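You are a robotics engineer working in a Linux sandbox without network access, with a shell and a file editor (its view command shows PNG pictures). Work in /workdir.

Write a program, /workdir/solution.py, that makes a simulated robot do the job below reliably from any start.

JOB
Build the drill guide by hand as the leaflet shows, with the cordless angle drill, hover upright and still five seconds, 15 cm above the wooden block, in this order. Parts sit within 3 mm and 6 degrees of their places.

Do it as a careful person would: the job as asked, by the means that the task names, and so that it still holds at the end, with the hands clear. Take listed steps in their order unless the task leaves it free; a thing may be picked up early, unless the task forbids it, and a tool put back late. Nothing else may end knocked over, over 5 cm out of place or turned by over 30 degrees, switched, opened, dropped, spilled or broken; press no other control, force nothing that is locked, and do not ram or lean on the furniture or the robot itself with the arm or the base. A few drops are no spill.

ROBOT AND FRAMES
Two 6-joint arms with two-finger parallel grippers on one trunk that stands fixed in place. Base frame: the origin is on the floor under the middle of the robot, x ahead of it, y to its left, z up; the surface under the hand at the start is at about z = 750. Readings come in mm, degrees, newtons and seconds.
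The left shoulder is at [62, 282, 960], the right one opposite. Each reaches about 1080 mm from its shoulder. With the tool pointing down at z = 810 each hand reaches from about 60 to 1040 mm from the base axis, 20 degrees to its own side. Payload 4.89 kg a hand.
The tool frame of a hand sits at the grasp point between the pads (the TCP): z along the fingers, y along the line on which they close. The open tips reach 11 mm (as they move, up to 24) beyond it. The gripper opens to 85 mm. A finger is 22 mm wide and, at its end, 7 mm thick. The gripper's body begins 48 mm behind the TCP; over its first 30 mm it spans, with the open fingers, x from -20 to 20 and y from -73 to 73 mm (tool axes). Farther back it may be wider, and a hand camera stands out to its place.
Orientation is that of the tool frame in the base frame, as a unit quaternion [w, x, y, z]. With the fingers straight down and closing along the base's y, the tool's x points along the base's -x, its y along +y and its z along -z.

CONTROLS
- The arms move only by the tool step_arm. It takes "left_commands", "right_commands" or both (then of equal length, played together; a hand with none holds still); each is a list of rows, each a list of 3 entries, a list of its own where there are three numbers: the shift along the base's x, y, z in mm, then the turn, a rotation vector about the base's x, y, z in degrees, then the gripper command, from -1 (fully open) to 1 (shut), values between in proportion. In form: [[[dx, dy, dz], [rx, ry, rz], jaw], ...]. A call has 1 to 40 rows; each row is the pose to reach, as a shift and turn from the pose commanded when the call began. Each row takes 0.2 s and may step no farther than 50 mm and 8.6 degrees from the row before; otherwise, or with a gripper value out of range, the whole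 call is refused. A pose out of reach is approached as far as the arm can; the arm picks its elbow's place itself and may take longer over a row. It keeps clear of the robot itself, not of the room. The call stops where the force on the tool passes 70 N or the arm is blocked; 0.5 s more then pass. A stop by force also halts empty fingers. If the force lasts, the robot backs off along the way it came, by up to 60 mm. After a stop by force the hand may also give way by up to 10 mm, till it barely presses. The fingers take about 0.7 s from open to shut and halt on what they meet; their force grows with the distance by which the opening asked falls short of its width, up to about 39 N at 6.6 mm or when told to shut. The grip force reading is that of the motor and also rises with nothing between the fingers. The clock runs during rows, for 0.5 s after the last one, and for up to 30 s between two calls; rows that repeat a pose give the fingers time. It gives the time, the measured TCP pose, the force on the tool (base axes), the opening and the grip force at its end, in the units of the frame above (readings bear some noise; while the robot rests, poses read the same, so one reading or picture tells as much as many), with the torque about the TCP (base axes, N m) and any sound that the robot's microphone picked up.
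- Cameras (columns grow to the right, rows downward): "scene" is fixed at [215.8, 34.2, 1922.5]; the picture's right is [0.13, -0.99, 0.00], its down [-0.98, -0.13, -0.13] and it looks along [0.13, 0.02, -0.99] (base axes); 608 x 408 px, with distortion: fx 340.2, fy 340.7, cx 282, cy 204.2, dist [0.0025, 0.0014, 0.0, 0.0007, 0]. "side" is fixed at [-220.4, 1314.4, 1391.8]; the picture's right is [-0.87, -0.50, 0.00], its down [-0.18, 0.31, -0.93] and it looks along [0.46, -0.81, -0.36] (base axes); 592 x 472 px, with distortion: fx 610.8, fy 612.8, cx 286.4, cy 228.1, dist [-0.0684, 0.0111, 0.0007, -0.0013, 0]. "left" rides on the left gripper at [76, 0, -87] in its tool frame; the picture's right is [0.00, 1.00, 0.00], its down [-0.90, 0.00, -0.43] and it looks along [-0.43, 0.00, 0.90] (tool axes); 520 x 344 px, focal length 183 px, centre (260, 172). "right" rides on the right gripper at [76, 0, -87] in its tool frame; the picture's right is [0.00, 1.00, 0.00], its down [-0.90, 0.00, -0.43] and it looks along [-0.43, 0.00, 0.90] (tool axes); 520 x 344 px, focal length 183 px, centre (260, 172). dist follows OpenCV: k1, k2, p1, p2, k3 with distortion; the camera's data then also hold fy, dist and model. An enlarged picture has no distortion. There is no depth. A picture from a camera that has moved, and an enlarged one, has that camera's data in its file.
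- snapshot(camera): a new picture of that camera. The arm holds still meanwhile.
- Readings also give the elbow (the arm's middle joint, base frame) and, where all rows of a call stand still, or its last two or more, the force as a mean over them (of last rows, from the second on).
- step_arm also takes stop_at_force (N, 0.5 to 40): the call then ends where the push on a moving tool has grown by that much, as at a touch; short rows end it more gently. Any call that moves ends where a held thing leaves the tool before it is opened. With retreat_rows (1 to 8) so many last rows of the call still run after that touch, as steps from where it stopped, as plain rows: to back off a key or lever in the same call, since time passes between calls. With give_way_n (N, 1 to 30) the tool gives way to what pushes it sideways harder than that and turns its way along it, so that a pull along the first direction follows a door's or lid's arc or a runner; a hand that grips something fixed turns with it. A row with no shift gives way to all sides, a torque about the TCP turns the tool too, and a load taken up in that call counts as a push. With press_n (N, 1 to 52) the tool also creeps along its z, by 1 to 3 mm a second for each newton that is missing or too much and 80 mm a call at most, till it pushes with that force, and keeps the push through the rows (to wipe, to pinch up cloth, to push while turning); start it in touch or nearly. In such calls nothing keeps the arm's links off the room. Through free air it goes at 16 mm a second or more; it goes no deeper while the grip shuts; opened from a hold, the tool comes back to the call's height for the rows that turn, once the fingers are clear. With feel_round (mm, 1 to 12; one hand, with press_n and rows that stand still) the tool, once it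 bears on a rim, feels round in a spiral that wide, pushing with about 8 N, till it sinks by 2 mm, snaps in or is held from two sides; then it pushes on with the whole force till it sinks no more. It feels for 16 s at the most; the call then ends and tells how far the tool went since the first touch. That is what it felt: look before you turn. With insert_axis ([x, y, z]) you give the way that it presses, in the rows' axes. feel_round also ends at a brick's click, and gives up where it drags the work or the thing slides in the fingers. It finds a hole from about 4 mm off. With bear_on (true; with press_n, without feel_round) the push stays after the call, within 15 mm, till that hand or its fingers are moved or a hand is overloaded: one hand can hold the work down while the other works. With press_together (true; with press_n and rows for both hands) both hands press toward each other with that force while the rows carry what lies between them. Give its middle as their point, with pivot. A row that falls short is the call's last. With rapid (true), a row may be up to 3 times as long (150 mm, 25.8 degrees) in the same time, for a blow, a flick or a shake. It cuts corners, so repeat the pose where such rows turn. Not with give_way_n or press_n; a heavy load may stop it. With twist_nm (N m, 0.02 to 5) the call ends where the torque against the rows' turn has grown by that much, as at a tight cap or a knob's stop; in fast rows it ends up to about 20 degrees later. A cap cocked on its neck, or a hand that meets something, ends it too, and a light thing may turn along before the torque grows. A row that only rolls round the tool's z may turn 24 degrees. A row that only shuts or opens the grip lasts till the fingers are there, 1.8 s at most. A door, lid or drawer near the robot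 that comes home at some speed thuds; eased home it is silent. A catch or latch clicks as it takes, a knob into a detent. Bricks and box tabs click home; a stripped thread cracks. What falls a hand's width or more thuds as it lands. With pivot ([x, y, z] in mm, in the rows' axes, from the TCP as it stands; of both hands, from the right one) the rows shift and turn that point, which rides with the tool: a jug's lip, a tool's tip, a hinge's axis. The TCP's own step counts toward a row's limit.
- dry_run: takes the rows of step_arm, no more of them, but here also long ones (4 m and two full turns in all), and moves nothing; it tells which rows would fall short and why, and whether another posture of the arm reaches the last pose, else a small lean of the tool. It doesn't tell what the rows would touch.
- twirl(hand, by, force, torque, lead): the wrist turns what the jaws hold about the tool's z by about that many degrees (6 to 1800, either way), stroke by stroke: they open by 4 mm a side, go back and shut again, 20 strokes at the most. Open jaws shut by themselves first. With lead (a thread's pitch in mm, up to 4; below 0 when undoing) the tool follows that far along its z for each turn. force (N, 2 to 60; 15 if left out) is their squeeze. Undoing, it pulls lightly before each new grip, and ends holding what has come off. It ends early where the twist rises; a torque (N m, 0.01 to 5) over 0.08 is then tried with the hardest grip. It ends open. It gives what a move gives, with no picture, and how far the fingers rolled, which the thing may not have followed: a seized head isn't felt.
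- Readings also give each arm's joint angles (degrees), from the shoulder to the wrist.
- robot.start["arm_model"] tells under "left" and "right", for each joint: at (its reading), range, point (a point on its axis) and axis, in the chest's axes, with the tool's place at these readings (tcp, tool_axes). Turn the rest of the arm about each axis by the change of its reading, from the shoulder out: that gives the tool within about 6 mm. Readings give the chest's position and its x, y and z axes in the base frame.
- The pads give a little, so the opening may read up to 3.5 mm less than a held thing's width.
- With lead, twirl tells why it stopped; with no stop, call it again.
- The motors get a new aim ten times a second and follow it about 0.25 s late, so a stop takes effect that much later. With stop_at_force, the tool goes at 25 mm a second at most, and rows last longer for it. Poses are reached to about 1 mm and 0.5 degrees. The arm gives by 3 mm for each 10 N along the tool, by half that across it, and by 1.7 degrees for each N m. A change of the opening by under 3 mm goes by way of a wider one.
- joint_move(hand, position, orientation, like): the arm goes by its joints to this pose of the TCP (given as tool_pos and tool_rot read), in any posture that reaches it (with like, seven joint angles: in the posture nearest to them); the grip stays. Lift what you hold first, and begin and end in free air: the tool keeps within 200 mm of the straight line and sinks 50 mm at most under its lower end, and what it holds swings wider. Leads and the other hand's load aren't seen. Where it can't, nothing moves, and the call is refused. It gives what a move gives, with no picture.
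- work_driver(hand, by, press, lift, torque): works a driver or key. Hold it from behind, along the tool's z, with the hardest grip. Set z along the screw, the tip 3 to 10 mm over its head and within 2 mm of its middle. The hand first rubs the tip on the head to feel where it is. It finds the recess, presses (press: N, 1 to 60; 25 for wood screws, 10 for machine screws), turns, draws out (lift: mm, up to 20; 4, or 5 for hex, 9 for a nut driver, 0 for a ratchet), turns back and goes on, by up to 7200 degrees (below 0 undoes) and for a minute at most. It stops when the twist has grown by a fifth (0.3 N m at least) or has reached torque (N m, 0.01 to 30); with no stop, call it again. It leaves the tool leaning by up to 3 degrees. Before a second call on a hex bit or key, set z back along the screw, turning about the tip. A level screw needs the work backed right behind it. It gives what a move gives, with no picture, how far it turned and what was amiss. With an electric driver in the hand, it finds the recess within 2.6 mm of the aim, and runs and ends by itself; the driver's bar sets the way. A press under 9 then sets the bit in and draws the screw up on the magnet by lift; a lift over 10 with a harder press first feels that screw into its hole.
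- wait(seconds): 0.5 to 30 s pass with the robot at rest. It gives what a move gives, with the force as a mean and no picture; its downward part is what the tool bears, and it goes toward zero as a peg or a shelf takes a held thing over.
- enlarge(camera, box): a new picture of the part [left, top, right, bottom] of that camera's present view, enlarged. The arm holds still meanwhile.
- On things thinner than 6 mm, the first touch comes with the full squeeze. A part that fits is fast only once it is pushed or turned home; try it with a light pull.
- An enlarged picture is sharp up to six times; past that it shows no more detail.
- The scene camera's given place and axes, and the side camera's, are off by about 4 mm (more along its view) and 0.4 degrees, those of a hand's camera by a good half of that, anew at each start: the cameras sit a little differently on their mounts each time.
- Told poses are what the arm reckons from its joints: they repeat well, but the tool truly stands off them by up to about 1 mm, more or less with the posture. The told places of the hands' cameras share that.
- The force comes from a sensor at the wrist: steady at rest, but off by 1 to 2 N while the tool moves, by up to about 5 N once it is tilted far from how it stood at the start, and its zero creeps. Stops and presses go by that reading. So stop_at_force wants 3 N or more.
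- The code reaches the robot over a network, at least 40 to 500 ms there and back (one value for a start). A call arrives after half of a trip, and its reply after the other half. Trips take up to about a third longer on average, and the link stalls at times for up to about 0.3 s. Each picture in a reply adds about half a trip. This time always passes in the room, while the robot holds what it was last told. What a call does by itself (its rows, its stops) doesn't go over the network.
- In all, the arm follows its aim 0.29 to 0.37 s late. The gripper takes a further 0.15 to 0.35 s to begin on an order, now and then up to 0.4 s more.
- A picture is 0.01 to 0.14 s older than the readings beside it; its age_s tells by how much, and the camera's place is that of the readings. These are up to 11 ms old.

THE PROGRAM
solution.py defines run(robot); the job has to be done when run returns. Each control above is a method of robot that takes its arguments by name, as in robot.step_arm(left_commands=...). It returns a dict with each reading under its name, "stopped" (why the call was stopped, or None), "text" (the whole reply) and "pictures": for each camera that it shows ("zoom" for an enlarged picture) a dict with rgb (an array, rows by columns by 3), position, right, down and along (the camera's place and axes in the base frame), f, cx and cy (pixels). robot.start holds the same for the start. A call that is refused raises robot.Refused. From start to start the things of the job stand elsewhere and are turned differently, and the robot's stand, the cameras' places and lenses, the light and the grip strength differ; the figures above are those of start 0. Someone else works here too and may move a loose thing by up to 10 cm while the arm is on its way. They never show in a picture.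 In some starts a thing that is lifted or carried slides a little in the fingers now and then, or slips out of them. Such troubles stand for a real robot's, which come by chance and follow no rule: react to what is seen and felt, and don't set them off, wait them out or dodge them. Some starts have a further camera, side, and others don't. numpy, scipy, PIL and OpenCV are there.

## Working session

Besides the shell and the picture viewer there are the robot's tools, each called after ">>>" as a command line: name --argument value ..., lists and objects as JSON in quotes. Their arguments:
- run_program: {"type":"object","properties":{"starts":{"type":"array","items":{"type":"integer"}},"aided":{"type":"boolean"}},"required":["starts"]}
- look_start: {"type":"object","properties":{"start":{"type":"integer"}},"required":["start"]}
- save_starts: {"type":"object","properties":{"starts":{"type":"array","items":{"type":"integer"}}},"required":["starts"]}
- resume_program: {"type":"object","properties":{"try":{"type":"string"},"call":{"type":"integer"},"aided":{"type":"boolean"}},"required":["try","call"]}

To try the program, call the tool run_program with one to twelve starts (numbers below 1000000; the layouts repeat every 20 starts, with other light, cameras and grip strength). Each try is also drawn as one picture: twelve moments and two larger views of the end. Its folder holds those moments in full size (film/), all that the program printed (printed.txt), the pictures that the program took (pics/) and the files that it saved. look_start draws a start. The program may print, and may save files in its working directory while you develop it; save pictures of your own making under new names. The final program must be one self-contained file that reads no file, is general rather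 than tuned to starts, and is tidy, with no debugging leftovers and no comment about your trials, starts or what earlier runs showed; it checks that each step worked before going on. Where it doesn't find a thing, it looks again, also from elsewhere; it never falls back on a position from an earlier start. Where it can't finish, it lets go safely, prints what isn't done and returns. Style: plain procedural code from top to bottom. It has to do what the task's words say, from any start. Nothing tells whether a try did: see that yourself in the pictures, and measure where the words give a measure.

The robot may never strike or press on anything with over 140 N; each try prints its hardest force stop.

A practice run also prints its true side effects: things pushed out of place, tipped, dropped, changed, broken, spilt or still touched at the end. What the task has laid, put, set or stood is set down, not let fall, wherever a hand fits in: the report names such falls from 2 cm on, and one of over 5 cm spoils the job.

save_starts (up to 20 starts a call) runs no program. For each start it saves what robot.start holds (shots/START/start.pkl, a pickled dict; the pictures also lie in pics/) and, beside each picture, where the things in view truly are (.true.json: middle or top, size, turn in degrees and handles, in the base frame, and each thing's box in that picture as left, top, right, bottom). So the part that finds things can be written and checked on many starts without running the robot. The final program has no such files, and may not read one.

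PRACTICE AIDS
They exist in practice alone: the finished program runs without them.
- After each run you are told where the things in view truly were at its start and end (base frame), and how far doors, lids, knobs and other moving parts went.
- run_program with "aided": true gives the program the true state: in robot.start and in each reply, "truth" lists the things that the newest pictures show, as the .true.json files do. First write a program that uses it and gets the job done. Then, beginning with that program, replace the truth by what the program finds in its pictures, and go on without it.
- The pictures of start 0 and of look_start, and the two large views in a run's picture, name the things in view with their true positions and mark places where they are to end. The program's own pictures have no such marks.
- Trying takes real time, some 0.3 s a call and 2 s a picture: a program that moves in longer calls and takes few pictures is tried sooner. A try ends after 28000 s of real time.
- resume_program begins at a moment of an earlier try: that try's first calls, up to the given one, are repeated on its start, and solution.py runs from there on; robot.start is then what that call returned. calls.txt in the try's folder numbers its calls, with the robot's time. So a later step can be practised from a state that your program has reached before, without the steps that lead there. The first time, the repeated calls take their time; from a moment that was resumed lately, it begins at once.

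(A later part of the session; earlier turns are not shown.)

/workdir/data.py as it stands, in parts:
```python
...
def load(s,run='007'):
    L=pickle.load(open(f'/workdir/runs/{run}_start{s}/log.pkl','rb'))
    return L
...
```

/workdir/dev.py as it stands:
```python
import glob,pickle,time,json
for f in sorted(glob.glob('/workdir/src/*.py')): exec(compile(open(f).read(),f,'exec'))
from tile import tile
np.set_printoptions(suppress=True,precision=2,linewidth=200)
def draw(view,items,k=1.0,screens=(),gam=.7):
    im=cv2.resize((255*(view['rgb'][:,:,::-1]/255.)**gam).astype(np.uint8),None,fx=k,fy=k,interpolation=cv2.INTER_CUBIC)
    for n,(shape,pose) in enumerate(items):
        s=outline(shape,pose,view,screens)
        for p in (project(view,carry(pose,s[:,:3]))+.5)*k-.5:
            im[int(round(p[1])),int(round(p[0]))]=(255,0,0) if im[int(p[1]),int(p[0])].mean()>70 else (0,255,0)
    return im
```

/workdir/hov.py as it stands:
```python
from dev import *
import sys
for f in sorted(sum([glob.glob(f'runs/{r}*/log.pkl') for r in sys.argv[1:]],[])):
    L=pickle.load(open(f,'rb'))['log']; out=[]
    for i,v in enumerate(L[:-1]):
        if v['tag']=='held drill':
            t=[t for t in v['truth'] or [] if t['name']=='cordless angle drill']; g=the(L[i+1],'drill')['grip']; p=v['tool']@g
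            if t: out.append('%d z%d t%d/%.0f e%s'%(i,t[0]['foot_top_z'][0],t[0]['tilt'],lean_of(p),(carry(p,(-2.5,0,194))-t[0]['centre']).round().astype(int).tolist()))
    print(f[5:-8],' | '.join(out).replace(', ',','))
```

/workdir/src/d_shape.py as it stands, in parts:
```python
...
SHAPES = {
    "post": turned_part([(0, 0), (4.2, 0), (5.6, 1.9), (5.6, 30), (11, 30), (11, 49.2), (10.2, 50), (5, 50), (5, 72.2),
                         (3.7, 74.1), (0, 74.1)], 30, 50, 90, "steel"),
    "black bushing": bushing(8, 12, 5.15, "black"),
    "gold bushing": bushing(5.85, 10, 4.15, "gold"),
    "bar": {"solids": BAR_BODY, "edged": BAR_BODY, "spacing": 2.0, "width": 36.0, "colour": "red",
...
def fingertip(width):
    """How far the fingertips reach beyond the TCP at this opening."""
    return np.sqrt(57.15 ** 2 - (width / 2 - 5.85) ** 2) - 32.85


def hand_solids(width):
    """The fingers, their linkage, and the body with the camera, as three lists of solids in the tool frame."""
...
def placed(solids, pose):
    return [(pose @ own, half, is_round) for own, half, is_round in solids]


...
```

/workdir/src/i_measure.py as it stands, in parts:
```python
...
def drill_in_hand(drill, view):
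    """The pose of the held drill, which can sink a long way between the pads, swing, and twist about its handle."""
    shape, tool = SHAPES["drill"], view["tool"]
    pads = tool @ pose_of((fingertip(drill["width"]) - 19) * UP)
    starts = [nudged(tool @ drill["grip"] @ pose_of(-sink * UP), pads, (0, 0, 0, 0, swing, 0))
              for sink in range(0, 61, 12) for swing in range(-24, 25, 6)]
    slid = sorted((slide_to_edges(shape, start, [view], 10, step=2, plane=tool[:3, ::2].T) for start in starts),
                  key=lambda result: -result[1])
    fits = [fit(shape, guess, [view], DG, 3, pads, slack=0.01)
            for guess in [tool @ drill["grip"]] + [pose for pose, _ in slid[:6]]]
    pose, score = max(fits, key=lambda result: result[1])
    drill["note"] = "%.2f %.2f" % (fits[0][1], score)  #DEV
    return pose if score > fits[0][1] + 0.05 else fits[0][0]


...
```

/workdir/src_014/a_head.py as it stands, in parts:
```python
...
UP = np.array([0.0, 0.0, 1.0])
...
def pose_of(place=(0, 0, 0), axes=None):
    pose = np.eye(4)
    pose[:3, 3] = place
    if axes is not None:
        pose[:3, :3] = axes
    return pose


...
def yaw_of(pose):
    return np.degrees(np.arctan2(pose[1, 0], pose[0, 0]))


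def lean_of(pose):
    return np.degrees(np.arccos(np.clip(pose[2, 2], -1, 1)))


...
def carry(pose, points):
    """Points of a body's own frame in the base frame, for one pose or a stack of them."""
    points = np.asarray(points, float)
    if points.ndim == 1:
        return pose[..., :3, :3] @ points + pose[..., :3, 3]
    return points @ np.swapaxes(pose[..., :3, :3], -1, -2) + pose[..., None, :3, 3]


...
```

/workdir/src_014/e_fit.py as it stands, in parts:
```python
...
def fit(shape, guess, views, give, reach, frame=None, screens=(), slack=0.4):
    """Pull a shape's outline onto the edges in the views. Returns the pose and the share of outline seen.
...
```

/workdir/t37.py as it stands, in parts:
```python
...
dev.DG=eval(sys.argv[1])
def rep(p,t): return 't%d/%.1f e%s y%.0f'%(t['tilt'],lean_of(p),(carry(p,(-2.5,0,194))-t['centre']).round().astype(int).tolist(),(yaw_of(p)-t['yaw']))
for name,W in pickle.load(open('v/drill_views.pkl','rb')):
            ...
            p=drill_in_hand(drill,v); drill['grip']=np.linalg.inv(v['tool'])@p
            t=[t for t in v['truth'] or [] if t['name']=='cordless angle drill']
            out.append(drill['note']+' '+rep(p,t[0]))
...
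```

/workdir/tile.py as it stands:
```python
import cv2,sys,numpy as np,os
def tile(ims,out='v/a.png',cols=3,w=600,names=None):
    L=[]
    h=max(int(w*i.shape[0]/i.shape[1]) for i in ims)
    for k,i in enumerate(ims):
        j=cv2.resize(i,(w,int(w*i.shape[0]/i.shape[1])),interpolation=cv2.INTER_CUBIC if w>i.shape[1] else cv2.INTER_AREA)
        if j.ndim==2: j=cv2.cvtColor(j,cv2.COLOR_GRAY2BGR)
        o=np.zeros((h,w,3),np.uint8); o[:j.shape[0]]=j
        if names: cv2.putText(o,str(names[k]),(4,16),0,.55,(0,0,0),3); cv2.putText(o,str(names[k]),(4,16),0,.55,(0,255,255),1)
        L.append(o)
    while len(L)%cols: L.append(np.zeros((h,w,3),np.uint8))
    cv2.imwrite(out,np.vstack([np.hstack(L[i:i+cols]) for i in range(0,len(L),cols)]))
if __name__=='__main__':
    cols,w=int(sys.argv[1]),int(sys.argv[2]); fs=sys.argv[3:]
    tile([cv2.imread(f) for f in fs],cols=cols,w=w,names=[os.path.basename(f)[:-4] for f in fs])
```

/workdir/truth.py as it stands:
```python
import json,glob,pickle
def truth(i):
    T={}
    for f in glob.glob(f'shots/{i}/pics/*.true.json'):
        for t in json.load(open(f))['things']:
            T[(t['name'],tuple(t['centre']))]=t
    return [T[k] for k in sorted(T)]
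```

```bash
cd /workdir && cat src/f_plan.py src/g_find.py
```

```text
# ---------------------------------------------------------------- keeping clear

def skin(solids, spacing):
    """Points spread over the surfaces of solids."""
    points = []
    for pose, half, is_round in solids:
        grid = np.array(list(itertools.product(*(np.linspace(-1, 1, int(np.ceil(2 * h / spacing)) + 1) for h in half))))
        grid = grid[np.abs(grid).max(1) > 0.999]
        if is_round:
            grid[:, :2] = unit(grid[:, :2]) * np.abs(grid[:, :2]).max(1, keepdims=True)
        points.append(carry(pose, grid * half))
    return np.concatenate(points)


def solids_of(thing):
    return placed(SHAPES[thing["kind"]]["solids"], thing["pose"])


def among(thing, things):
    return any(thing is other for other in things)


def others(job, *left_out):
    """The solids of all known things but these and the one in the hand."""
    things = [thing for thing in job["things"] if not among(thing, (*left_out, job["held"]))]
    return [solid for thing in things for solid in solids_of(thing)]


def the(job, kind):
    return next(thing for thing in job["things"] if thing["kind"] == kind)


def holds(job, kind):
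    return job["held"] is not None and job["held"]["kind"] == kind


def rod_between(a, b, radius):
    along = unit(b - a)
    across = unit(np.cross(along, (0.3, 1, 0.1)))
    at = pose_of(a, np.array([across, np.cross(along, across), along]).T)
    return rod(radius, -0.8 * radius, np.linalg.norm(b - a) + 0.8 * radius, at)


def other_hand(hand):
    return HANDS[1 - HANDS.index(hand)]


def surroundings(job, hand):
    """The work top, what may stand beside it, the robot's shelf with the arms' feet, and the other arm."""
    other = other_hand(hand)
    tool = parking_pose(job, other) if job.get("alone") else tool_pose(job, other)
    shoulder, elbow_out, elbow, _, knuckle, wrist = solve_arm(job["arm"][other], tool[None])[1][0]
    feet = [rod(85, -170, 85, pose_of(arm["foot"])) for arm in job["arm"].values()]
    return [box((-2000, 2000), (-2000, 2000), (0, job["sheet"])), *job["fence"],
            box((-300, 165), (-600, 600), (0, shoulder[2] - 158)), *feet, rod_between(shoulder, elbow_out, 95),
            rod_between(elbow, knuckle, 85), rod_between(wrist, tool[:3, 3], 100)]


def limb_balls(chain, along):
    """Middles and radii of balls that fill an arm's links, eight to a link, for a stack of postures."""
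    shoulder, elbow_out, elbow, fore_end, knuckle, wrist = np.moveaxis(chain, 1, 0)
    limbs = [(shoulder, elbow_out), (elbow, fore_end), (fore_end + 0.15 * (fore_end - knuckle), knuckle),
             (knuckle + 0.25 * (knuckle - wrist), wrist), (wrist - 25 * along, wrist + 60 * along)]
    return np.concatenate([np.linspace(a, b, 8) for a, b in limbs]), np.repeat((62, 50, 48, 46, 46), 8)[:, None]


def nearness(gap, soft):
    return np.where(gap < 0, np.inf, 2 * np.exp(-np.abs(gap) / soft))


def crowding(job, hand, poses, solids, width=None, load=None):
    """A cost for each tool pose: 0 in free air, more near things or joint limits, infinite where it can't be.

    load: points of a carried thing in the tool frame.
    """
    _, chain, play = solve_arm(job["arm"][hand], poses)
    balls, radii = limb_balls(chain, poses[:, :3, 2])
    cost = nearness(play - 4, 10)
    for point in ((85, 0, -100), (0, 0, -30)):
        cost += nearness((np.linalg.norm(balls - carry(poses, point), axis=-1) - radii)[:16].min(0) - 75, 8)
    solids, free = solids + surroundings(job, hand), np.isfinite(cost)
    cost[free] += nearness((distance_to(solids, balls[4:, free]) - radii[4:]).min(0) - 12, 15)
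    if load is not None:
        ends = carry(poses, load[::len(load) // 60 + 1])
        cost += nearness((np.linalg.norm(balls[:32, :, None] - ends, axis=-1).min(2) - radii[:32]).min(0) - 15, 10)
    fingers, links, body = hand_solids(opening(job, hand) if width is None else width)
    groups = [(skin(body, 20), 9, 12), (skin(links, 18), 4, 6), (skin(fingers, 7), 0.8, 2)]
    for points, least, soft in groups + ([] if load is None else [(load, 8, 10)]):
        free = np.isfinite(cost)
        cost[free] += nearness(distance_to(solids, carry(poses[free], points)).min(1) - least, soft)
    return cost


def load_points(job):
    held = job["held"]
    return None if held is None else carry(held["grip"], skin(SHAPES[held["kind"]]["solids"], 15))


def wrist_path(job, hand, start, goal):
    """The tool's orientation as a function of the share turned, and the degrees that it sweeps.

    The wrist turns joint by joint, and straightens while the camera swings past the forearm. The drill stays upright.
    """
    ends = solve_arm(job["arm"][hand], np.array([start, goal]))[0]
    angles, middling = np.linspace(*ends, 41), np.minimum(2 - np.abs(np.linspace(-2, 2, 41)), 1)
    if ends[:, 5].min() < -45 < ends[:, 5].max():
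        angles[:, 4] -= np.maximum(angles[:, 4] - 97, 0) * middling * min(np.ptp(ends[:, 5]) / 60, 1)
    axes = Rotation.from_matrix([start[:3, :3], goal[:3, :3]] if holds(job, "drill")
                                else [tool_axes(job["arm"][hand], row) for row in angles])
    swept = np.r_[0, np.cumsum(np.degrees((axes[1:] * axes[:-1].inv()).magnitude()) + 1e-6)]
    return Slerp(swept / swept[-1], axes), swept[-1]


def route_poses(places, wrist, step):
    """Poses along straight legs through these places. With over two legs, the wrist is still on the first and last."""
    axes_at, sweep = wrist
    turned = [[0, 1], [0, 0.5, 1], [0, 0, 1, 1], [0, 0, 0.5, 1, 1]][len(places) - 2]
    rows = np.maximum(np.linalg.norm(np.diff(places, axis=0), axis=1) / step, 0.01)
    marks = np.r_[0, np.cumsum(np.maximum(rows, np.diff(turned) * sweep / 7.5))]
    along = marks[-1] * eased(marks[-1], 0, 1)
    return np.array([pose_of([np.interp(mark, marks, column) for column in places.T], axes)
                     for mark, axes in zip(along, axes_at(np.interp(along, marks, turned)).as_matrix())])


def ways_between(job, hand, start, goal):
    """Ways from one tool pose to another, as a cost and the places passed, cheapest first. Odd detours come last."""
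    a, b = start[:3, 3], goal[:3, 3]
    behind_a, behind_b = carry(start, -130 * UP), carry(goal, -130 * UP)
    plain, odd, dice = [[], [behind_a, behind_b]], [], np.random.default_rng(0)
    for height in job["sheet"] + np.array([150, 220, 300, 400, 480, 560]):
        over_a, over_b = np.r_[a[:2], max(height, a[2])], np.r_[b[:2], max(height, b[2])]
        middle = np.r_[job["arm"][hand]["foot"][:2] * (1, 0.6) + (380, 0), height]
        plain += [[over_a, over_b], [(over_a + over_b) / 4 + middle / 2], [middle], [over_a, middle],
                  [middle, over_b], [over_a, middle, over_b], [behind_a, middle, behind_b]]
        odd += [via + dice.normal(0, (100, 100, 30), (len(via), 3)) for via in plain[-7:] * 3]
    ways = [(extra, np.array([a, *via, b])) for extra, family in ((0, plain), (3, odd)) for via in family]
    ways = [(extra + np.linalg.norm(np.diff(way, axis=0), axis=1).sum() / 300, way) for extra, way in ways]
    return sorted(ways, key=lambda way: way[0])


def find_route(job, hand, goal, step):
    """The poses along the shortest way to the goal that keeps well clear of everything, or None."""
    start, solids, load = job["aim"][hand], others(job), load_points(job)
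    wrist, at_ends = wrist_path(job, hand, start, goal), crowding(job, hand, np.array([start, goal]), solids, load=load)
    best, lowest = None, np.inf
    for length, way in ways_between(job, hand, start, goal):
        if length >= lowest - 0.2 or np.isinf(at_ends[1]):
            break
        poses = route_poses(way, wrist, 20.0)
        cost = crowding(job, hand, poses, solids, load=load)
        from_ends = np.linalg.norm(poses[:, :3, 3] - way[[0, -1], None], axis=-1)
        if np.isinf(at_ends[0]):
            cost[from_ends[0] < 30] = 0
        excused = np.minimum(at_ends, 8) @ np.exp(-from_ends / 40)
        total = length + 2 * max((cost - excused).max(), 0)
        if total < lowest:
            best, lowest = way, total
    return None if best is None else route_poses(best, wrist, step)


def travel(job, hand, goal):
    """Go to a pose round the known things. Returns whether the tool got there."""
    poses = find_route(job, hand, goal, 42.0 if job["held"] is None else 28.0)
    if poses is None: say(job, "   NO ROUTE", job["aim"][hand][:3, 3], goal[:3, 3])  #DEV
    arrived = poses is not None and play_poses(job, hand, poses) is None
    check_hold(job)
    return arrived


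def parking_pose(job, hand):
    """Up and to the side, with the camera turned toward the work."""
    return pose_of((420, -SIDE[hand] * 500, job["sheet"] + 480), turn((SIDE[hand] * 22, 0, 0)) @ DOWNWARD)


def park(job, hand):
    goal = parking_pose(job, hand)
    return gap_between(tool_pose(job, hand), goal)[0] < 20 or travel(job, hand, goal)


def view_poses(job, hand, points, screens, distances):
    """Tool poses whose camera sees these points, the directions they are seen from, and a cost for each."""
    mount, target = CAMERA_MOUNT, points.mean(0)
    leans = [np.eye(3)] + [turn(turn((0, 0, way)) @ (lean, 0, 0)) for lean in (20, 38) for way in range(0, 360, 45)]
    sights = [(-0.55, -0.3, 1), (0.55, -0.3, 1)] if holds(job, "bar") else [(0, -0.3, 1)]
    poses, cost = [], []
    for lean, yaw, distance, sight in itertools.product(leans, range(0, 360, 30), distances, sights):
        axes = lean @ turn((0, 0, yaw)) @ DOWNWARD
        poses.append(pose_of(target - axes @ carry(mount, distance * unit(sight)), axes))
        cost.append(1.5 * np.log(distance / distances[0]))
    poses, (fingers, links, _) = np.array(poses), hand_solids(opening(job, hand))
    in_hand = [] if job["held"] is None else placed(SHAPES[job["held"]["kind"]]["solids"], job["held"]["grip"])
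    eyes, in_tool = carry(poses, mount[:3, 3]), carry(np.linalg.inv(poses), points)
    pixels = project(dict(job["lens"][hand], pose=mount), in_tool)
    unseen = hidden(screens, points, eyes[:, None]) | hidden(fingers + links + in_hand, in_tool, mount[:3, 3])
    unseen |= ((pixels < 0) | (pixels > size_of(job["lens"][hand]))).any(-1)
    cost = np.array(cost) + 12 * unseen.mean(1) + 4 * crowding(job, hand, poses, others(job), load=load_points(job))
    return poses, unit(eyes - target), cost


def joint_travel(job, hand, poses):
    angles = solve_arm(job["arm"][hand], np.concatenate([poses, [job["aim"][hand]]]))[0]
    return np.abs(angles[:-1] - angles[-1]).max(1)


def go_to_best(job, hand, poses, cost):
    """Travel to the cheapest of these poses that has a clear way to it. Returns its index, or None."""
    for i in np.argsort(cost)[:5]:
        if np.isfinite(cost[i]) and travel(job, hand, poses[i]):
            return i
    return None


def angle_to(directions, direction):
    return np.degrees(np.arccos(np.clip(directions @ direction, -1, 1)))


# ---------------------------------------------------------------- finding the things

CELL = 2.5
GROUND = np.dstack([*np.mgrid[100:1200:CELL, -700:700:CELL], np.zeros((440, 560))])  # a grid over the arms' reach
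COLOURS = {  # lowest and highest brightness, redness and yellowness, as against the plywood's
    "red": ((-5, 0.3, -1), (5, 5, 1)),
    "gold": ((-1.4, -0.08, 0.12), (5, 0.5, 5)),
    "black": ((-5, -0.35, -0.55), (-0.4, 0.12, -0.05)),
    "steel": ((-0.8, -0.25, -0.35), (5, 0.1, -0.03)),
}


def agreement(view, blur):
    """Doubled edge directions of about unit length on clear edges, spread over blur pixels."""
    key = ("agreement", round(blur, 1))
    if key not in view:
        field = cv2.GaussianBlur(edge_field(view), (0, 0), 1.0)
        view[key] = cv2.GaussianBlur(field[..., 1:3] / (field[..., :1] + 1.5), (0, 0), key[1])
    return view[key]


def slide_to_edges(shape, pose, views, reach, screens=(), step=1.0, plane=np.eye(3)[:2]):
    """The best shift of a pose within a plane, by how well its outline lies along edges; and that measure."""
    steps = np.arange(-reach, reach + step / 2, step)
    shifts = np.array(list(itertools.product(steps, steps))) @ plane
    merit = np.zeros(len(shifts))
    for view in views:
        samples = outline(shape, pose, view, screens)
        if len(samples) >= 8:
            samples = samples[::1 + len(samples) // 200]
            _, normals, weight = edge_normals(view, pose, samples)
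            points = carry(pose, samples[:, :3])
            scale = view["f"] / np.linalg.norm(points.mean(0) - view["pose"][:3, 3])
            blur = max(round(0.4 * step * scale), 0.5)
            field = sample(agreement(view, blur), project(view, points + shifts[:, None]))
            merit += (field * doubled(normals)).sum(-1) @ weight / weight.sum() / len(views)
    return shifted(pose, shifts[merit.argmax()]), merit.max()


def least_score(kind):
    return {"post": 0.33, "drill": 0.3}.get(kind, 0.4)


def level_axis(pose):
    """The same pose of a lying part, spun so that its y axis is level."""
    y = unit(np.cross(UP, pose[:3, 2]))
    return pose_of(pose[:3, 3], np.array([np.cross(y, pose[:3, 2]), y, pose[:3, 2]]).T)


def is_lying(pose):
    return 45 < lean_of(pose) < 135


def refine(kind, guess, views, screens, slack):
    """Fit a loose thing, leaving it the freedom that it has where it rests."""
    shape = SHAPES[kind]
    if kind == "bar":
        return fit(shape, guess, views, (4, 4, 4, 8, 4, 3), 4 + slack, None, screens, slack)
    if "profile" not in shape:
        return fit(shape, guess, views, (4, 4, 0.1, 0.01, 0.01, 3), 3 + slack, None, screens, slack)
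    if not is_lying(guess):
        return fit(shape, guess, views, (3, 3, 0.5, 0.1, 0.1, 0.01), 2 + slack, None, screens, slack)
    shoulder = guess @ pose_of(shape["seat"] * UP)
    pose, score = fit(shape, guess, views, (1, 3, 3, 6, 6, 0.01), 2.5 + slack, shoulder, screens, slack)
    return level_axis(pose), score


def best_fit(kind, guesses, views, screens, reach, slack):
    """Slide each guess onto the edges, refine the likeliest ones, and return the best pose with its score."""
    slid = [slide_to_edges(SHAPES[kind], guess, views, reach, screens, reach / 8) for guess in guesses]
    slid.sort(key=lambda result: -result[1])
    fits = [refine(kind, pose, views, screens, slack) for pose, _ in slid[:4]]
    return max(fits, key=lambda result: result[1], default=(None, 0.0))


def seen_at(view, image, points):
    """What an image of a view shows at these points; not a number outside the picture."""
    pixels = project(view, points)
    inside = ((pixels > 0) & (pixels < size_of(view) - 1)).all(-1, keepdims=True)
    return np.where(inside, sample(image, pixels), np.nan)


def level_edges(views, height):
    """The doubled edge directions on which the views agree, on the ground grid at this height."""
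    field = np.zeros((*GROUND.shape[:2], 2), np.float32)
    for view in views:
        dx, dy = np.gradient(seen_at(view, tones(view), GROUND + height * UP) * (1, 2, 2), axis=(0, 1))
        power = (dx * dx + dy * dy).sum(-1, keepdims=True) + 0.025 ** 2
        field += np.nan_to_num(np.dstack([(dx * dx - dy * dy).sum(-1), (2 * dx * dy).sum(-1)]) / power)
    return field - cv2.GaussianBlur(field, (0, 0), 5)


def match_top_face(shape, views, height):
    """The level pose at this height at which the top face of a box best matches the edges in the views."""
    face = shape["edged"][0]
    middle = carry(face[0], face[1] * UP)
    samples = np.concatenate(box_outline(face, middle + 1000 * UP, CELL)) - np.r_[middle, 0, 0, 0]
    half = int(np.linalg.norm(face[1][:2]) / CELL) + 2
    field = cv2.GaussianBlur(level_edges(views, height + middle[2]), (0, 0), 0.5 + half / 100)
    matches = []
    for yaw in range(0, 180, 2):
        spin, kernel = turn((0, 0, yaw)).T, np.zeros((2 * half + 1, 2 * half + 1, 2), np.float32)
        cells = np.round(samples[:, :3] @ spin / CELL).astype(int) + half
        np.add.at(kernel, (cells[:, 0], cells[:, 1]), -doubled(samples[:, 3:] @ spin))
        merit = sum(cv2.filter2D(field[..., i], -1, kernel[..., i], borderType=cv2.BORDER_CONSTANT) for i in (0, 1))
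        matches.append((merit.max(), *GROUND.reshape(-1, 3)[merit.argmax(), :2], height + middle[2], yaw))
    return [flat_pose(*max(matches)[1:]) @ flat_pose(0, 0, 0, flip) @ pose_of(-middle) for flip in (0, 180)]


def inside_sheet(job, points):
    """How far inside the rim of the plywood sheet these points are, seen from above."""
    return (SHEET_BODY[0][1][:2] - np.abs(carry(np.linalg.inv(job["plywood"]), points)[..., :2])).min(-1)


def fence_round(job):
    """Room for whatever stands at the sheet's rim or beyond it, but not toward the robot or right by a known thing."""
    plywood, known = job["plywood"], skin(others(job), 20)
    sides = [plywood @ flat_pose(0, 0, 0, spin) @ pose_of((320, 0, 0)) for spin in range(0, 360, 90)]
    fence = []
    for side in sides:
        if side[:2, 0] @ unit(plywood[:2, 3]) > -0.45:
            inner = max(carry(np.linalg.inv(side), known)[:, 0].max() + 20, -45)
            fence += placed([box((inner, 400), (-320, 320), (0, 75)),
                             box((max(inner, 35), 400), (-320, 320), (0, 255))], side)
    return fence


def resting_places(job, points):
    """These points, put down onto the sheet, the board, the block or the fitted bar."""
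    ground = points * (1, 1, 0)
    places = ground + job["sheet"] * UP
    for thing in [the(job, "board"), the(job, "block"), *fitted_parts(job, "bar")]:
        for solid in solids_of(thing):
            top = corners([solid])[:, 2].max()
            places[distance_to([solid], ground + (top - 1) * UP) < 0, 2] = top
    return places


def colour_map(job, views, colour, points, screens):
    """How well the views agree that these points have the colour. Grey and black count only against the sheet."""
    (low, high), rows = COLOURS[colour], []
    for view in views:
        shade = seen_at(view, tones(view), points)
        shade -= np.nanmedian(shade[inside_sheet(job, points) > 40], axis=0)
        likeness = np.clip(np.minimum(shade - low, high - shade) / (0.25, 0.1, 0.07), 0, 1).prod(-1)
        likely = np.flatnonzero(likeness > 0)
        if colour in ("steel", "black"):
            behind = ray_to_height(view, project(view, points[likely]), job["sheet"])
            likeness[likely[inside_sheet(job, behind) < 8]] = np.nan
        rows.append(likeness)
    likely = np.flatnonzero(np.nansum(rows, axis=0) > 0.2)
    for view, likeness in zip(views, rows):
        likeness[likely[hidden(screens + view["screens"], points[likely], view["pose"][:3, 3])]] = np.nan
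    return (np.nansum(rows, axis=0) / (np.isfinite(rows).sum(0) + 0.7)) ** 2


def coloured_spots(job, views, colour, heights, size, screens):
    """Patches of this colour and size at these heights above their resting places, the likeliest first."""
    places = resting_places(job, GROUND)
    inside = inside_sheet(job, places)
    layers = np.zeros((len(heights), *inside.shape))
    layers[:, inside > -60] = [colour_map(job, views, colour, places[inside > -60] + h * UP, screens) for h in heights]
    patches = ndimage.gaussian_filter(layers, (0, size / CELL / 4, size / CELL / 4)).max(0)
    merit, spots = patches * np.clip(inside / 100, 0.2, 1), []
    while len(spots) < 7 and merit.max() > 0.04:
        peak = np.unravel_index(merit.argmax(), merit.shape)
        labels = ndimage.label(patches > 0.45 * patches[peak])[0]
        patch = places[labels == labels[peak], :2]
        (xx, xy), (_, yy) = np.cov(patch.T, ddof=0)
        spots.append({"peak": places[peak], "merit": merit[peak], "middle": patch.mean(0),
                      "yaw": np.degrees(np.arctan2(2 * xy, xx - yy)) / 2})
        merit[(labels == labels[peak]) | (np.linalg.norm(GROUND - GROUND[peak], axis=-1) < size)] = 0
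    return spots


def overview(job):
    """Wide views of the work top from four places, which change from one survey to the next."""
    middle = np.r_[job["plywood"][:2, 3], job["sheet"]]
    ahead, aside = ((0, 0), (0, 0), (90, 90), (0, 0), (90, -90))[job["surveys"] % 5]
    job["surveys"] += 1
    area, views = middle + corners([box((-385, 385), (-400, 400), (0, 1))]), []
    leeway = np.array(list(itertools.product((0, -60, 60, -130, 130), (0, -80, 80), (0, -60))))
    job["tag"] = "wide"  #DEV
    for x, y in ((-250, 230), (40 + ahead, 180)):
        for hand in (job["hand"], other_hand(job["hand"])):
            tools = np.array([pose_of(middle + place, turn((SIDE[hand] * 8, 4 + place[0] / 13, 0)) @ DOWNWARD)
                              for place in leeway + (x, aside - SIDE[hand] * y, 530)])
            cost = np.linalg.norm(leeway, axis=1) / 60 + crowding(job, hand, tools, others(job))
            if go_to_best(job, hand, tools, cost) is not None:
                views.append(look(job, hand, area))
    require(len(views) >= 2, "the hands can't get over the work top")
    return views


def add_thing(job, kind, pose, score):
    say(job, "  found", kind, brief(pose), round(score, 2))  #DEV
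    require(score > 0.15, "the %s wasn't found" % kind)
    job["things"] = [thing for thing in job["things"] if thing["kind"] != kind] + [{"kind": kind, "pose": pose}]


def find_block(job, views):
    """Its holes tell which way round it lies. Once they are filled, it is taken to have turned the lesser way."""
    guesses = match_top_face(SHAPES["block"], views, job["sheet"] + BLOCK_HEIGHT)
    if fitted_parts(job):
        before = the(job, "block")["pose"]
        pose = min(guesses, key=lambda guess: gap_between(guess, before)[1])
        if (np.array(gap_between(pose, before)) > (6, 3)).any():
            say(job, "  block moved", brief(pose), brief(before))  #DEV
            move_block(job, pose)
        return
    slid = max((slide_to_edges(BLOCK_HOLES, guess, views, 8) for guess in guesses), key=lambda result: result[1])[0]
    pose = fit(BLOCK_HOLES, slid, views, (4, 4, 0.1, 0.01, 0.01, 3), 4, slack=2.5)[0]
    add_thing(job, "block", pose, refine("block", pose, views, [], 2.5)[1])


def find_large_things(job, views):
    job["plywood"] = match_top_face(SHAPES["sheet"], views, job["sheet"])[0]
    find_block(job, views)
    add_thing(job, "board", *best_fit("board", match_top_face(SHAPES["board"], views, job["sheet"]), views, [], 8, 2.5))
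    guesses = [flat_pose(*spot["middle"], job["sheet"], yaw)
               for spot in coloured_spots(job, views, "black", (45,), 70, [])[:1] for yaw in range(0, 360, 8)]
    add_thing(job, "drill", *best_fit("drill", guesses, views, [], 32, 2.5))
    if not fitted_parts(job, "bar"):
        leans = [pose_of(height * UP, turn((0, pitch, 0)) @ turn((roll, 0, 0)))
                 for height, pitch, roll in itertools.product((8, 15, 23), (-7, 0, 7), (-38, -20, 0, 20, 38))]
        guesses = [flat_pose(*spot["middle"], level, spot["yaw"]) @ lean
                   for spot in coloured_spots(job, views, "red", (15,), 30, [])[:1]
                   for level in {job["sheet"], spot["peak"][2]} for lean in leans]
        add_thing(job, "bar", *best_fit("bar", guesses, views, [], 16, 2.5))
    job["fence"] = fence_round(job)


def stances(shape, place):
    """The ways in which a turned part can rest with its thick part over this place."""
    thick = pose_of(-(shape["seat"] + shape["head"]) / 2 * UP)
    middle = place + (shape["width"] / 2 + 0.5) * UP
    lying = [pose_of(middle, turn((0, 0, yaw)) @ turn((0, shape["lies at"], 0))) @ thick for yaw in range(0, 360, 10)]
    return [pose_of(place), pose_of(place + shape["length"] * UP, turn((0, 180, 0)))] + lying


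def around(place):
    """The room that a turned part may take up at this resting place."""
    return place + corners([box((-45, 45), (-45, 45), (1, 20)), box((-18, 18), (-18, 18), (1, 78))])


def find_turned_parts(job, views, kind):
    """Pick out likely spots by colour, and tell by its outline whether a part is there and how it rests.

    A part that shows nowhere else may have slipped into its seat.
    """
    shape = SHAPES[kind]
    doubted = [thing for thing in fitted_parts(job, kind) if thing.get("doubted")]
    screens = [(pose, half + 3, is_round) for pose, half, is_round in others(job)]
    heights = shape["width"] / 2, (shape["seat"] + shape["head"]) / 2
    leads = [(stances(shape, spot["peak"]), {})
             for spot in coloured_spots(job, views, shape["colour"], heights, shape["width"], screens)]
    if kind == "post" or fitted_parts(job, "bar"):
        leads += [([seat_pose(job, kind, slot)], {"slot": slot}) for slot in open_slots(job, kind)]
    missing, unsure = len(open_slots(job, kind)) + len(doubted), []

    def is_new(pose):
        return distance_to(others(job), carry(pose, heights[1] * UP)) > 4

    for guesses, seat in leads:
        if missing and is_new(guesses[0]):
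            job["tag"] = "spot " + kind  #DEV
            close = [look(job, hand, around(guesses[0][:3, 3])) for hand in HANDS]
            pose, score = best_fit(kind, guesses, close, others(job), 3 if seat else 10, 0.7)
            say(job, "  spot", kind, guesses[0][:3, 3], seat, brief(pose), round(score, 2))  #DEV
            if score > 0.4 and is_new(pose):
                job["things"].append({"kind": kind, "pose": pose, **seat})
                missing -= 1
            elif score > 0.2 and not seat:
                unsure.append((score, pose))
    for _, pose in sorted(unsure, key=lambda lead: -lead[0]):
        if missing > len(doubted) and is_new(pose):
            job["things"].append({"kind": kind, "pose": pose})
            missing -= 1
    job["things"] = [thing for thing in job["things"] if not among(thing, doubted[missing:])]


def survey(job):
    """Find all that isn't fitted yet."""
    views = overview(job)
    find_large_things(job, views)
    job["things"] = [thing for thing in job["things"] if "slot" in thing or "profile" not in SHAPES[thing["kind"]]]
    for kind in ("black bushing", "gold bushing", "post"):
        find_turned_parts(job, views, kind)
    job["fence"] = fence_round(job)
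```

```bash
cd /workdir && grep -H "take drill" runs/01[0-3]_*/log.txt | sed -e 's/  */ /g' | cut -c6-150; python3 hov.py 013 012 | cut -c1-220; cat kk.sh; sed -n 1,80p kin.py
```

```text
010_start11/log.txt: 524 #99 take drill right z [ 0.78 0.37 -0.5 ] in part [ 0. 0.87 -0.5 ] w 50.0 gap 16 cost 2.7 to (506.0 58.3 1000.2 y-64.2 l
010_start4/log.txt: 362 #75 take drill right z [ 0.79 0.35 -0.5 ] in part [ 0. 0.87 -0.5 ] w 50.0 gap 16 cost 10.19 to (520.0 -240.0 761.5 y-95.3
010_start4/log.txt: 474 #92 take drill left z [ 0.86 -0.07 -0.5 ] in part [ 0. 0.87 -0.5 ] w 50.0 gap 16 cost 4.53 to (557.0 110.3 999.9 y-95.3 l
010_start42/log.txt: 534 #106 take drill left z [ 0.79 0.36 -0.5 ] in part [ 0. 0.87 -0.5 ] w 50.0 gap 16 cost 3.45 to (505.6 208.5 1000.2 y-64.8
010_start6/log.txt: 564 #103 take drill left z [ 0.79 0.36 -0.5 ] in part [ 0. 0.87 -0.5 ] w 50.0 gap 16 cost 3.64 to (700.8 244.7 1000.0 y-64.7 
011_start13/log.txt: 449 #85 take drill right z [ 0.79 0.35 -0.5 ] in part [ 0. 0.87 -0.5 ] w 50.0 gap 16 cost 2.73 to (456.9 205.3 1000.0 y-50.3
011_start43/log.txt: 461 #85 take drill right z [ 0.79 0.36 -0.5 ] in part [ 0. 0.87 -0.5 ] w 50.0 gap 16 cost 2.63 to (555.8 59.4 1000.3 y-66.3 
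011_start47/log.txt: 500 #85 take drill left z [ 0.79 0.35 -0.5 ] in part [ 0. 0.87 -0.5 ] w 50.0 gap 16 cost 3.34 to (557.0 209.5 1000.4 y-64.2 
011_start48/log.txt: 462 #85 take drill right z [ 0.78 0.38 -0.5 ] in part [ 0. 0.87 -0.5 ] w 50.0 gap 16 cost 2.66 to (506.5 109.5 1001.0 y-64.2
011_start49/log.txt: 501 #85 take drill left z [ 0.79 0.35 -0.5 ] in part [ 0. 0.87 -0.5 ] w 50.0 gap 16 cost 3.32 to (557.3 209.2 1000.6 y-64.8 
011_start52/log.txt: 524 #85 take drill left z [ 0.79 0.35 -0.5 ] in part [ 0. 0.87 -0.5 ] w 50.0 gap 16 cost 3.41 to (555.7 206.8 999.4 y-76.0 l
011_start54/log.txt: 677 #113 take drill left z [ 0.79 0.35 -0.5 ] in part [ 0. 0.87 -0.5 ] w 50.0 gap 16 cost 3.58 to (507.1 159.8 1000.3 y-81.2
011_start55/log.txt: 298 #83 take drill left z [ 0.79 0.35 -0.5 ] in part [ 0. 0.87 -0.5 ] w 50.0 gap 16 cost 15.86 to (780.0 -240.0 761.2 y-99.5
011_start56/log.txt: 470 #85 take drill left z [ 0.79 0.36 -0.5 ] in part [ 0. 0.87 -0.5 ] w 50.0 gap 16 cost 3.59 to (506.3 158.3 1000.4 y-81.1 
011_start57/log.txt: 460 #94 take drill left z [ 0.79 0.35 -0.5 ] in part [ 0. 0.87 -0.5 ] w 50.0 gap 16 cost 3.2 to (558.1 259.5 1000.5 y-65.9 l
011_start58/log.txt: 523 #101 take drill right z [ 0.79 0.35 -0.5 ] in part [ 0. 0.87 -0.5 ] w 50.0 gap 16 cost 2.6 to (566.6 151.0 999.9 y-64.9 
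011_start59/log.txt: 497 #98 take drill right z [ 0.79 0.35 -0.5 ] in part [ 0. 0.87 -0.5 ] w 50.0 gap 16 cost 2.61 to (556.0 109.9 1000.9 y-64.3
013_start54/log.txt: 612 #100 take drill left z [ 0.79 0.35 -0.5 ] in part [ 0. 0.87 -0.5 ] w 50.0 gap 16 cost 3.57 to (506.8 159.3 1000.7 y-79.4
013_start55/log.txt: 460 #87 take drill right z [ 0.79 0.37 -0.5 ] in part [ 0. 0.87 -0.5 ] w 50.0 gap 16 cost 2.61 to (584.6 109.2 1000.5 y-65.2
013_start57/log.txt: 486 #95 take drill left z [ 0.78 0.38 -0.5 ] in part [ 0. 0.87 -0.5 ] w 50.0 gap 16 cost 3.19 to (558.5 260.2 1001.0 y-65.3 
013_start60/log.txt: 730 #119 take drill left z [ 0.79 0.36 -0.5 ] in part [ 0. 0.87 -0.5 ] w 50.0 gap 16 cost 3.37 to (556.9 208.5 1000.7 y-63.0
013_start61/log.txt: 410 #85 take drill left z [ 0.79 0.35 -0.5 ] in part [ 0. 0.87 -0.5 ] w 50.0 gap 16 cost 3.2 to (556.5 258.5 1000.5 y-66.0 l
013_start64/log.txt: 516 #94 take drill left z [ 0.79 0.36 -0.5 ] in part [ 0. 0.87 -0.5 ] w 50.0 gap 16 cost 9.63 to (600.0 -300.0 761.9 y-99.8 
013_start64/log.txt: 626 #111 take drill left z [ 0.85 -0.17 -0.5 ] in part [ 0. 0.87 -0.5 ] w 50.0 gap 16 cost 3.45 to (556.4 108.7 1000.9 y-99.
013_start66/log.txt: 594 #108 take drill right z [ 0.79 0.35 -0.5 ] in part [ 0. 0.87 -0.5 ] w 50.0 gap 16 cost 2.62 to (701.5 244.1 1001.1 y-65.
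013_start68/log.txt: 624 #98 take drill right z [ 0.78 0.37 -0.5 ] in part [ 0. 0.87 -0.5 ] w 50.0 gap 16 cost 2.7 to (507.2 110.1 1002.3 y-65.4 
013_start70/log.txt: 453 #85 take drill left z [ 0.79 0.35 -0.5 ] in part [ 0. 0.87 -0.5 ] w 50.0 gap 16 cost 3.3 to (557.1 208.9 1000.1 y-65.9 l
013_start71/log.txt: 554 #101 take drill right z [ 0.8 0.34 -0.5 ] in part [ 0. 0.87 -0.5 ] w 50.0 gap 16 cost 2.71 to (507.1 57.6 1000.7 y-64.6 
013_start73/log.txt: 522 #103 take drill right z [ 0.79 0.35 -0.5 ] in part [ 0. 0.87 -0.5 ] w 50.0 gap 16 cost 2.74 to (455.4 207.2 1000.6 y-50.
013_start54 103 z818 t0/0 e[1,2,0] | 104 z862 t0/0 e[1,2,-1] | 105 z1058 t0/0 e[1,1,0] | 107 z863 t0/0 e[1,2,0]
013_start55 90 z818 t0/0 e[0,-1,0] | 91 z862 t0/0 e[1,-1,0] | 92 z1056 t0/0 e[1,-1,0] | 94 z864 t0/0 e[1,-1,1]
013_start57 98 z818 t0/0 e[0,-1,0] | 99 z862 t0/0 e[-1,-1,1] | 100 z1057 t0/0 e[-1,0,1] | 102 z863 t0/0 e[0,-1,1]
013_start60 122 z818 t0/0 e[1,1,0] | 123 z862 t0/0 e[1,1,-1] | 124 z1053 t1/0 e[0,0,-1] | 126 z864 t0/0 e[0,1,1]
013_start61 88 z818 t0/0 e[2,-1,0] | 89 z862 t0/0 e[2,0,1] | 90 z1057 t0/0 e[2,0,0] | 92 z863 t1/0 e[2,-1,-1]
013_start64 97 z818 t0/0 e[0,-1,0] | 98 z862 t0/0 e[1,-1,0] | 99 z862 t0/0 e[-1,0,0] | 114 z818 t0/0 e[0,0,0] | 115 z862 t0/0 e[1,0,0] | 116 z1051 t1/0 e[1,1,-1] | 118 z1057 t1/0 e[1,1,0] | 120 z863 t1/0 e[1,1,0]
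013_start66 111 z818 t0/0 e[1,0,1] | 112 z862 t0/0 e[1,-1,1] | 113 z1056 t0/0 e[1,-1,1] | 115 z856 t1/0 e[-1,-1,2]
013_start68 101 z818 t0/0 e[-1,-1,1] | 102 z862 t0/0 e[-1,-1,2] | 103 z1057 t0/0 e[0,-1,1] | 105 z863 t0/0 e[-1,-1,2]
013_start70 88 z818 t0/0 e[2,0,-1] | 89 z862 t0/0 e[2,0,0] | 90 z1057 t0/0 e[2,0,0] | 92 z863 t0/0 e[2,0,0]
013_start71 104 z818 t0/0 e[0,-1,0] | 105 z862 t0/0 e[0,0,0] | 106 z1058 t0/0 e[1,0,0] | 108 z863 t0/0 e[1,0,-1]
013_start73 106 z818 t0/0 e[1,0,0] | 107 z862 t0/0 e[1,0,0] | 108 z1057 t0/1 e[6,4,-1] | 110 z865 t2/1 e[1,1,0]
#!/bin/bash
# kk.sh MODE first last
export OMP_NUM_THREADS=1 OPENBLAS_NUM_THREADS=1; cd /workdir
(timeout 560 python3 kin.py $1 $(seq $2 2 $3) > /tmp/k1 2>&1 &  timeout 560 python3 kin.py $1 $(seq $(($2+1)) 2 $3) > /tmp/k2 2>&1; wait); cat /tmp/k1 /tmp/k2 | tail -45 | sort -n -s
# kinematic planning test without pictures: kin.py MODE layouts...
import sys,glob,pickle,time,json
for f in sorted(glob.glob('/workdir/src/*.py')): exec(compile(open(f).read(),f,'exec'))
from truth import truth
class Fake:
    class Refused(Exception): pass
    def wait(s,seconds): return {}
def put(job,hand,p):
    job['aim'][hand]=p; x,y,z,w=Rotation.from_matrix(p[:3,:3]).as_quat()
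    job['now'][hand+'_tool_rot']=[w,x,y,z]; job['now'][hand+'_tool_pos']=p[:3,3]-np.mean(job['offsets'][hand],axis=0)
def play_poses(job,hand,poses,widths=None,**o):
    last=job['aim'][hand]
    for p in poses:
        d,a=gap_between(p,last); assert d<50 and a<8.6,(d,a); last=p
    job['now']['time']+=.2*len(poses)+1
    put(job,hand,poses[-1])
    if widths is not None: job['now'][hand+'_grip_width']=widths[-1] if widths[-1] else [w for w in widths if w][-1]+5
    return None
def look(job,hand,points): return {'tool':tool_pose(job,hand)}
def measure_held(job,hand): pass
def still_there(*a): return True
def sits_in_place(*a): return True
def fit_on_block(job,thing,view): return thing['pose']
_ml=measure_loose
def measure_loose(job,hand,thing):
    global CUR; CUR=thing; _ml(job,hand,thing)
def best_fit(*a): return CUR['pose'],1
def refine(kind,guess,*a): return guess,1
def lower_to_touch(job,hand,tool,f,b): put(job,hand,tool); return 0
def show_truth(*a): pass
def find_large_things(*a): pass
def survey(job): say(job,'views',len(overview(job)))
def calibrate(job,hand): job['levels'][hand]=762.
def setup(i,mode,seed):
    r=Fake(); r.start=pickle.load(open(f'/workdir/shots/{i}/start.pkl','rb')); job=new_job(r); T=truth(i); rng=np.random.default_rng(seed)
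    job['things']=from_truth(T)
    sh=[t for t in T if 'plywood' in t['name'] or 'sheet' in t['name']]
    job['plywood']=flat_pose(*sh[0]['centre'][:2],762,sh[0]['yaw']) if sh else the(job,'drill')['pose']@np.linalg.inv(flat_pose(729.1,60.7,762,-65))@flat_pose(581,42,762,90); job['fence']=fence_round(job)
    if not any(t['kind']=='board' for t in job['things']): job['things'].append({'kind':'board','pose':the(job,'drill')['pose']@np.linalg.inv(flat_pose(729.1,60.7,762,-65))@flat_pose(385,-10,762,-90)})
    for k in SLOTS:
        while sum(t['kind']==k for t in job['things'])<len(SLOTS[k]): job['things'].append({'kind':k,'pose':the(job,'drill')['pose']@np.linalg.inv(flat_pose(729.1,60.7,762,-65))@flat_pose(385,-10,762,-90),'t':{'tilt':0}}); job['things'][-1]['pose']=stopovers(job,k)[0][0]['pose']
    for t in job['things']:
        S=SHAPES[t['kind']]
        if 'profile' not in S: continue
        if t['t']['tilt']>45: t['pose']=stances(S,np.r_[t['t']['centre'][:2],762])[2+int(round((t['t']['yaw']-90)/10))%36]
        elif mode=='drop' and rng.random()<.5:
            for _ in range(99):
                place=np.r_[t['pose'][:2,3]+rng.uniform(-80,80,2),762]; p=stances(S,place)[rng.integers(2,38) if rng.random()<.85 or t['kind']=='post' else 1]
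                if distance_to(others(job,t),carry(p,skin(S['solids'],5))).min()>0 and inside_sheet(job,place)>50: t['pose']=p; break
    job['fence']=fence_round(job)
    return job
if __name__=='__main__':
    mode=sys.argv[1]
    for a in sys.argv[2:]:
        s=int(a.rstrip('v')); job=setup(s%20,mode,s); t=time.time(); ATTEMPTS=2
        import io,contextlib
        with contextlib.redirect_stdout(io.StringIO()): work(job)
        L=job['now']['lines']
        if a.endswith('v'): print('\n'.join(L))
        import re
        tk=[re.search(r'take (\w+).* (l|r)\w+ z.* w (\S+) gap (\S+) cost (\S+) to (.*)',l) for l in L if ' take ' in l]
        print(s,'cpu %.0f sim %.0f'%(time.time()-t,job['now']['time']),'OK' if job['hovered'] else 'FAIL',' '.join(m[1][:3]+m[2].upper()+'%.1f'%float(m[5])+('>lie' if re.search('l(80|90)',m[6]) else '>stand' if 'l0.0' in m[6] and m[1]!='drill' else '') for m in tk),[l[6:60] for l in L if 'TROUBLE' in l or ('views' in l and l[-1]!='4')],sum('NO ROUTE' in l for l in L),flush=True)
```

```bash
cd /workdir && cat dev.py | head -60; ls runs | tr '\n' ' ' | cut -c1-1500; ls -la runs/013_start60 v/drill_views.pkl; df -h . | tail -1; free -g
```

```text
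import glob,pickle,time,json
for f in sorted(glob.glob('/workdir/src/*.py')): exec(compile(open(f).read(),f,'exec'))
from tile import tile
np.set_printoptions(suppress=True,precision=2,linewidth=200)
def draw(view,items,k=1.0,screens=(),gam=.7):
    im=cv2.resize((255*(view['rgb'][:,:,::-1]/255.)**gam).astype(np.uint8),None,fx=k,fy=k,interpolation=cv2.INTER_CUBIC)
    for n,(shape,pose) in enumerate(items):
        s=outline(shape,pose,view,screens)
        for p in (project(view,carry(pose,s[:,:3]))+.5)*k-.5:
            im[int(round(p[1])),int(round(p[0]))]=(255,0,0) if im[int(p[1]),int(p[0])].mean()>70 else (0,255,0)
    return im
002_start0 003_start2 004_start2 005_start2 006_start10 007_start20 007_start21 007_start23 007_start25 007_start26 007_start28 007_start31 007_start32 007_start33 007_start35 007_start37 007_start38 008_start0 008_start1 008_start11 008_start13 008_start5 008_start6 009_start1 010_start11 010_start13 010_start4 010_start42 010_start58 010_start6 011_start13 011_start43 011_start47 011_start48 011_start49 011_start52 011_start54 011_start55 011_start56 011_start57 011_start58 011_start59 012_start57 013_start54 013_start55 013_start57 013_start60 013_start61 013_start64 013_start65 013_start66 013_start68 013_start70 013_start71 013_start73 014_start102 014_start103 014_start105 014_start107 014_start109 014_start112 014_start114 014_start115 014_start116 014_start117 014_start118 014_start119 015_start114 016_start116 017_start56 
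-rw-r--r-- 1 agent agent 140049190 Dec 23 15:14 v/drill_views.pkl

runs/013_start60:
total 70064
drwxr-xr-x  4 agent agent     4096 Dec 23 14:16 .
drwxr-xr-x 72 agent agent     4096 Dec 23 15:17 ..
-rw-r--r--  1 agent agent     6170 Jan  1  1970 calls.txt
drwxr-xr-x  2 agent agent     4096 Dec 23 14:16 film
-rw-r--r--  1 agent agent  1666210 Jan  1  1970 film.png
-rw-r--r--  1 agent agent 69924578 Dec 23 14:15 log.pkl
-rw-r--r--  1 agent agent    17019 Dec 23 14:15 log.txt
drwxr-xr-x  2 agent agent    12288 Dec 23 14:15 pics
-rw-r--r--  1 agent agent      174 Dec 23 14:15 printed.txt
-rw-r--r--  1 agent agent    93752 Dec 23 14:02 solution.py
/dev/vda        252G  5.7G   76G   7% /
               total        used        free      shared  buff/cache   available
Mem:               3           0           2           0           0           3
Swap:              0           0           0
```

```bash
cd /workdir && cat > t38.py <<'E'
from dev import *
import dev,sys
G=eval(sys.argv[1])
def rep(p,t): return 't%d/%.1f e%s y%.0f'%(t['tilt'],lean_of(p),(carry(p,(-2.5,0,194))-t['centre']).round().astype(int).tolist(),(yaw_of(p)-t['yaw']))
ims=[]
for name,W in pickle.load(open('v/drill_views.pkl','rb')):
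    for i,v in enumerate(W):
        if v['tag']=='hover' and W[i-1]['tag']=='held drill':
            a=W[i-1]; drill=dict(a['held']); tool=a['tool']
            t=[t for t in a['truth'] or [] if t['name']=='cordless angle drill'][0]
            pads = tool @ pose_of((fingertip(drill["width"]) - 19) * UP)
            v['screens']=v['screens']+placed(sum(hand_solids(drill['width']),[]),tool)
            p1,s1=fit(SHAPES['drill'],tool@drill['grip'],[a],G,3,pads,slack=.01)
            p2,s2=fit(SHAPES['drill'],tool@drill['grip'],[a,v],G,3,pads,slack=float(sys.argv[2]))
            print(name[4:],v['hand'],'%.2f'%s1,rep(p1,t),'| %.2f'%s2,rep(p2,t))
            ims.append(draw(v,[(SHAPES['drill'],p2)]))
            for u in (a,v):
                for k in [k for k in u if k=='edges' or isinstance(k,tuple)]: del u[k]
tile(ims[::3][:9],cols=3,w=520)
E
python3 t38.py "(4,1,4,3,8,1)" 0.4
```

```text
start13 left 0.48 t2/1.6 e[0, 2, 1] y-1 | 0.35 t2/1.5 e[2, 2, 0] y-1
start43 left 0.48 t0/0.1 e[0, 1, 0] y0 | 0.60 t0/0.4 e[0, 1, 0] y1
start47 right 0.47 t0/0.9 e[1, 2, -1] y-1 | 0.42 t0/1.3 e[3, 2, 1] y1
start48 left 0.48 t2/1.5 e[1, 1, 1] y0 | 0.42 t2/0.4 e[3, 2, 0] y-0
start49 right 0.48 t2/1.0 e[2, 1, -1] y-1 | 0.37 t2/0.2 e[5, 3, 0] y-1
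start52 right 0.54 t2/1.3 e[2, 1, -1] y-1 | 0.53 t2/1.8 e[3, 0, -1] y0
start54 right 0.49 t0/0.4 e[0, 2, 0] y-1 | 0.56 t0/0.1 e[0, 1, 0] y0
start56 right 0.57 t0/0.8 e[1, 0, 1] y-0 | 0.52 t0/0.4 e[0, 0, 2] y1
start57 right 0.45 t2/1.5 e[0, 1, 0] y-1 | 0.44 t2/1.6 e[3, 1, 0] y-0
start58 left 0.49 t2/2.1 e[0, 1, 0] y-1 | 0.28 t2/0.5 e[4, 2, -1] y0
start59 left 0.48 t2/1.7 e[0, 1, 0] y-2 | 0.30 t2/1.6 e[7, 4, -1] y-1
start54 right 0.52 t0/0.2 e[-1, 2, 0] y-2 | 0.57 t0/0.2 e[-1, 1, 0] y1
start55 left 0.47 t0/0.6 e[0, 1, 0] y-0 | 0.57 t0/0.3 e[-1, 0, 0] y0
start57 right 0.49 t0/0.3 e[0, 1, 1] y-0 | 0.50 t0/0.1 e[1, 1, 0] y-1
start60 right 0.20 t1/1.0 e[-1, 1, 4] y-4 | 0.23 t1/1.2 e[2, 2, 2] y-4
start61 right 0.45 t0/0.5 e[0, -1, 0] y-1 | 0.48 t0/1.0 e[4, 0, 0] y-0
start64 right 0.18 t1/0.2 e[0, 2, 4] y-3 | 0.46 t1/0.3 e[1, 2, 1] y-1
start64 right 0.50 t1/0.7 e[0, 1, 1] y-3 | 0.61 t1/0.7 e[1, 1, 1] y0
start66 left 0.42 t0/0.3 e[0, 0, 1] y-2 | 0.51 t0/0.6 e[0, 0, 1] y-1
start68 left 0.53 t0/0.2 e[0, 0, 1] y1 | 0.53 t0/0.5 e[1, 2, 0] y-1
start70 right 0.52 t0/0.2 e[0, 0, -1] y-0 | 0.54 t0/0.4 e[0, 0, 0] y0
start71 left 0.53 t0/0.5 e[0, 0, 0] y-1 | 0.58 t0/0.2 e[-1, 0, 0] y0
start73 left 0.54 t0/0.6 e[1, 2, 1] y-2 | 0.59 t0/0.1 e[1, 1, 0] y-0
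```

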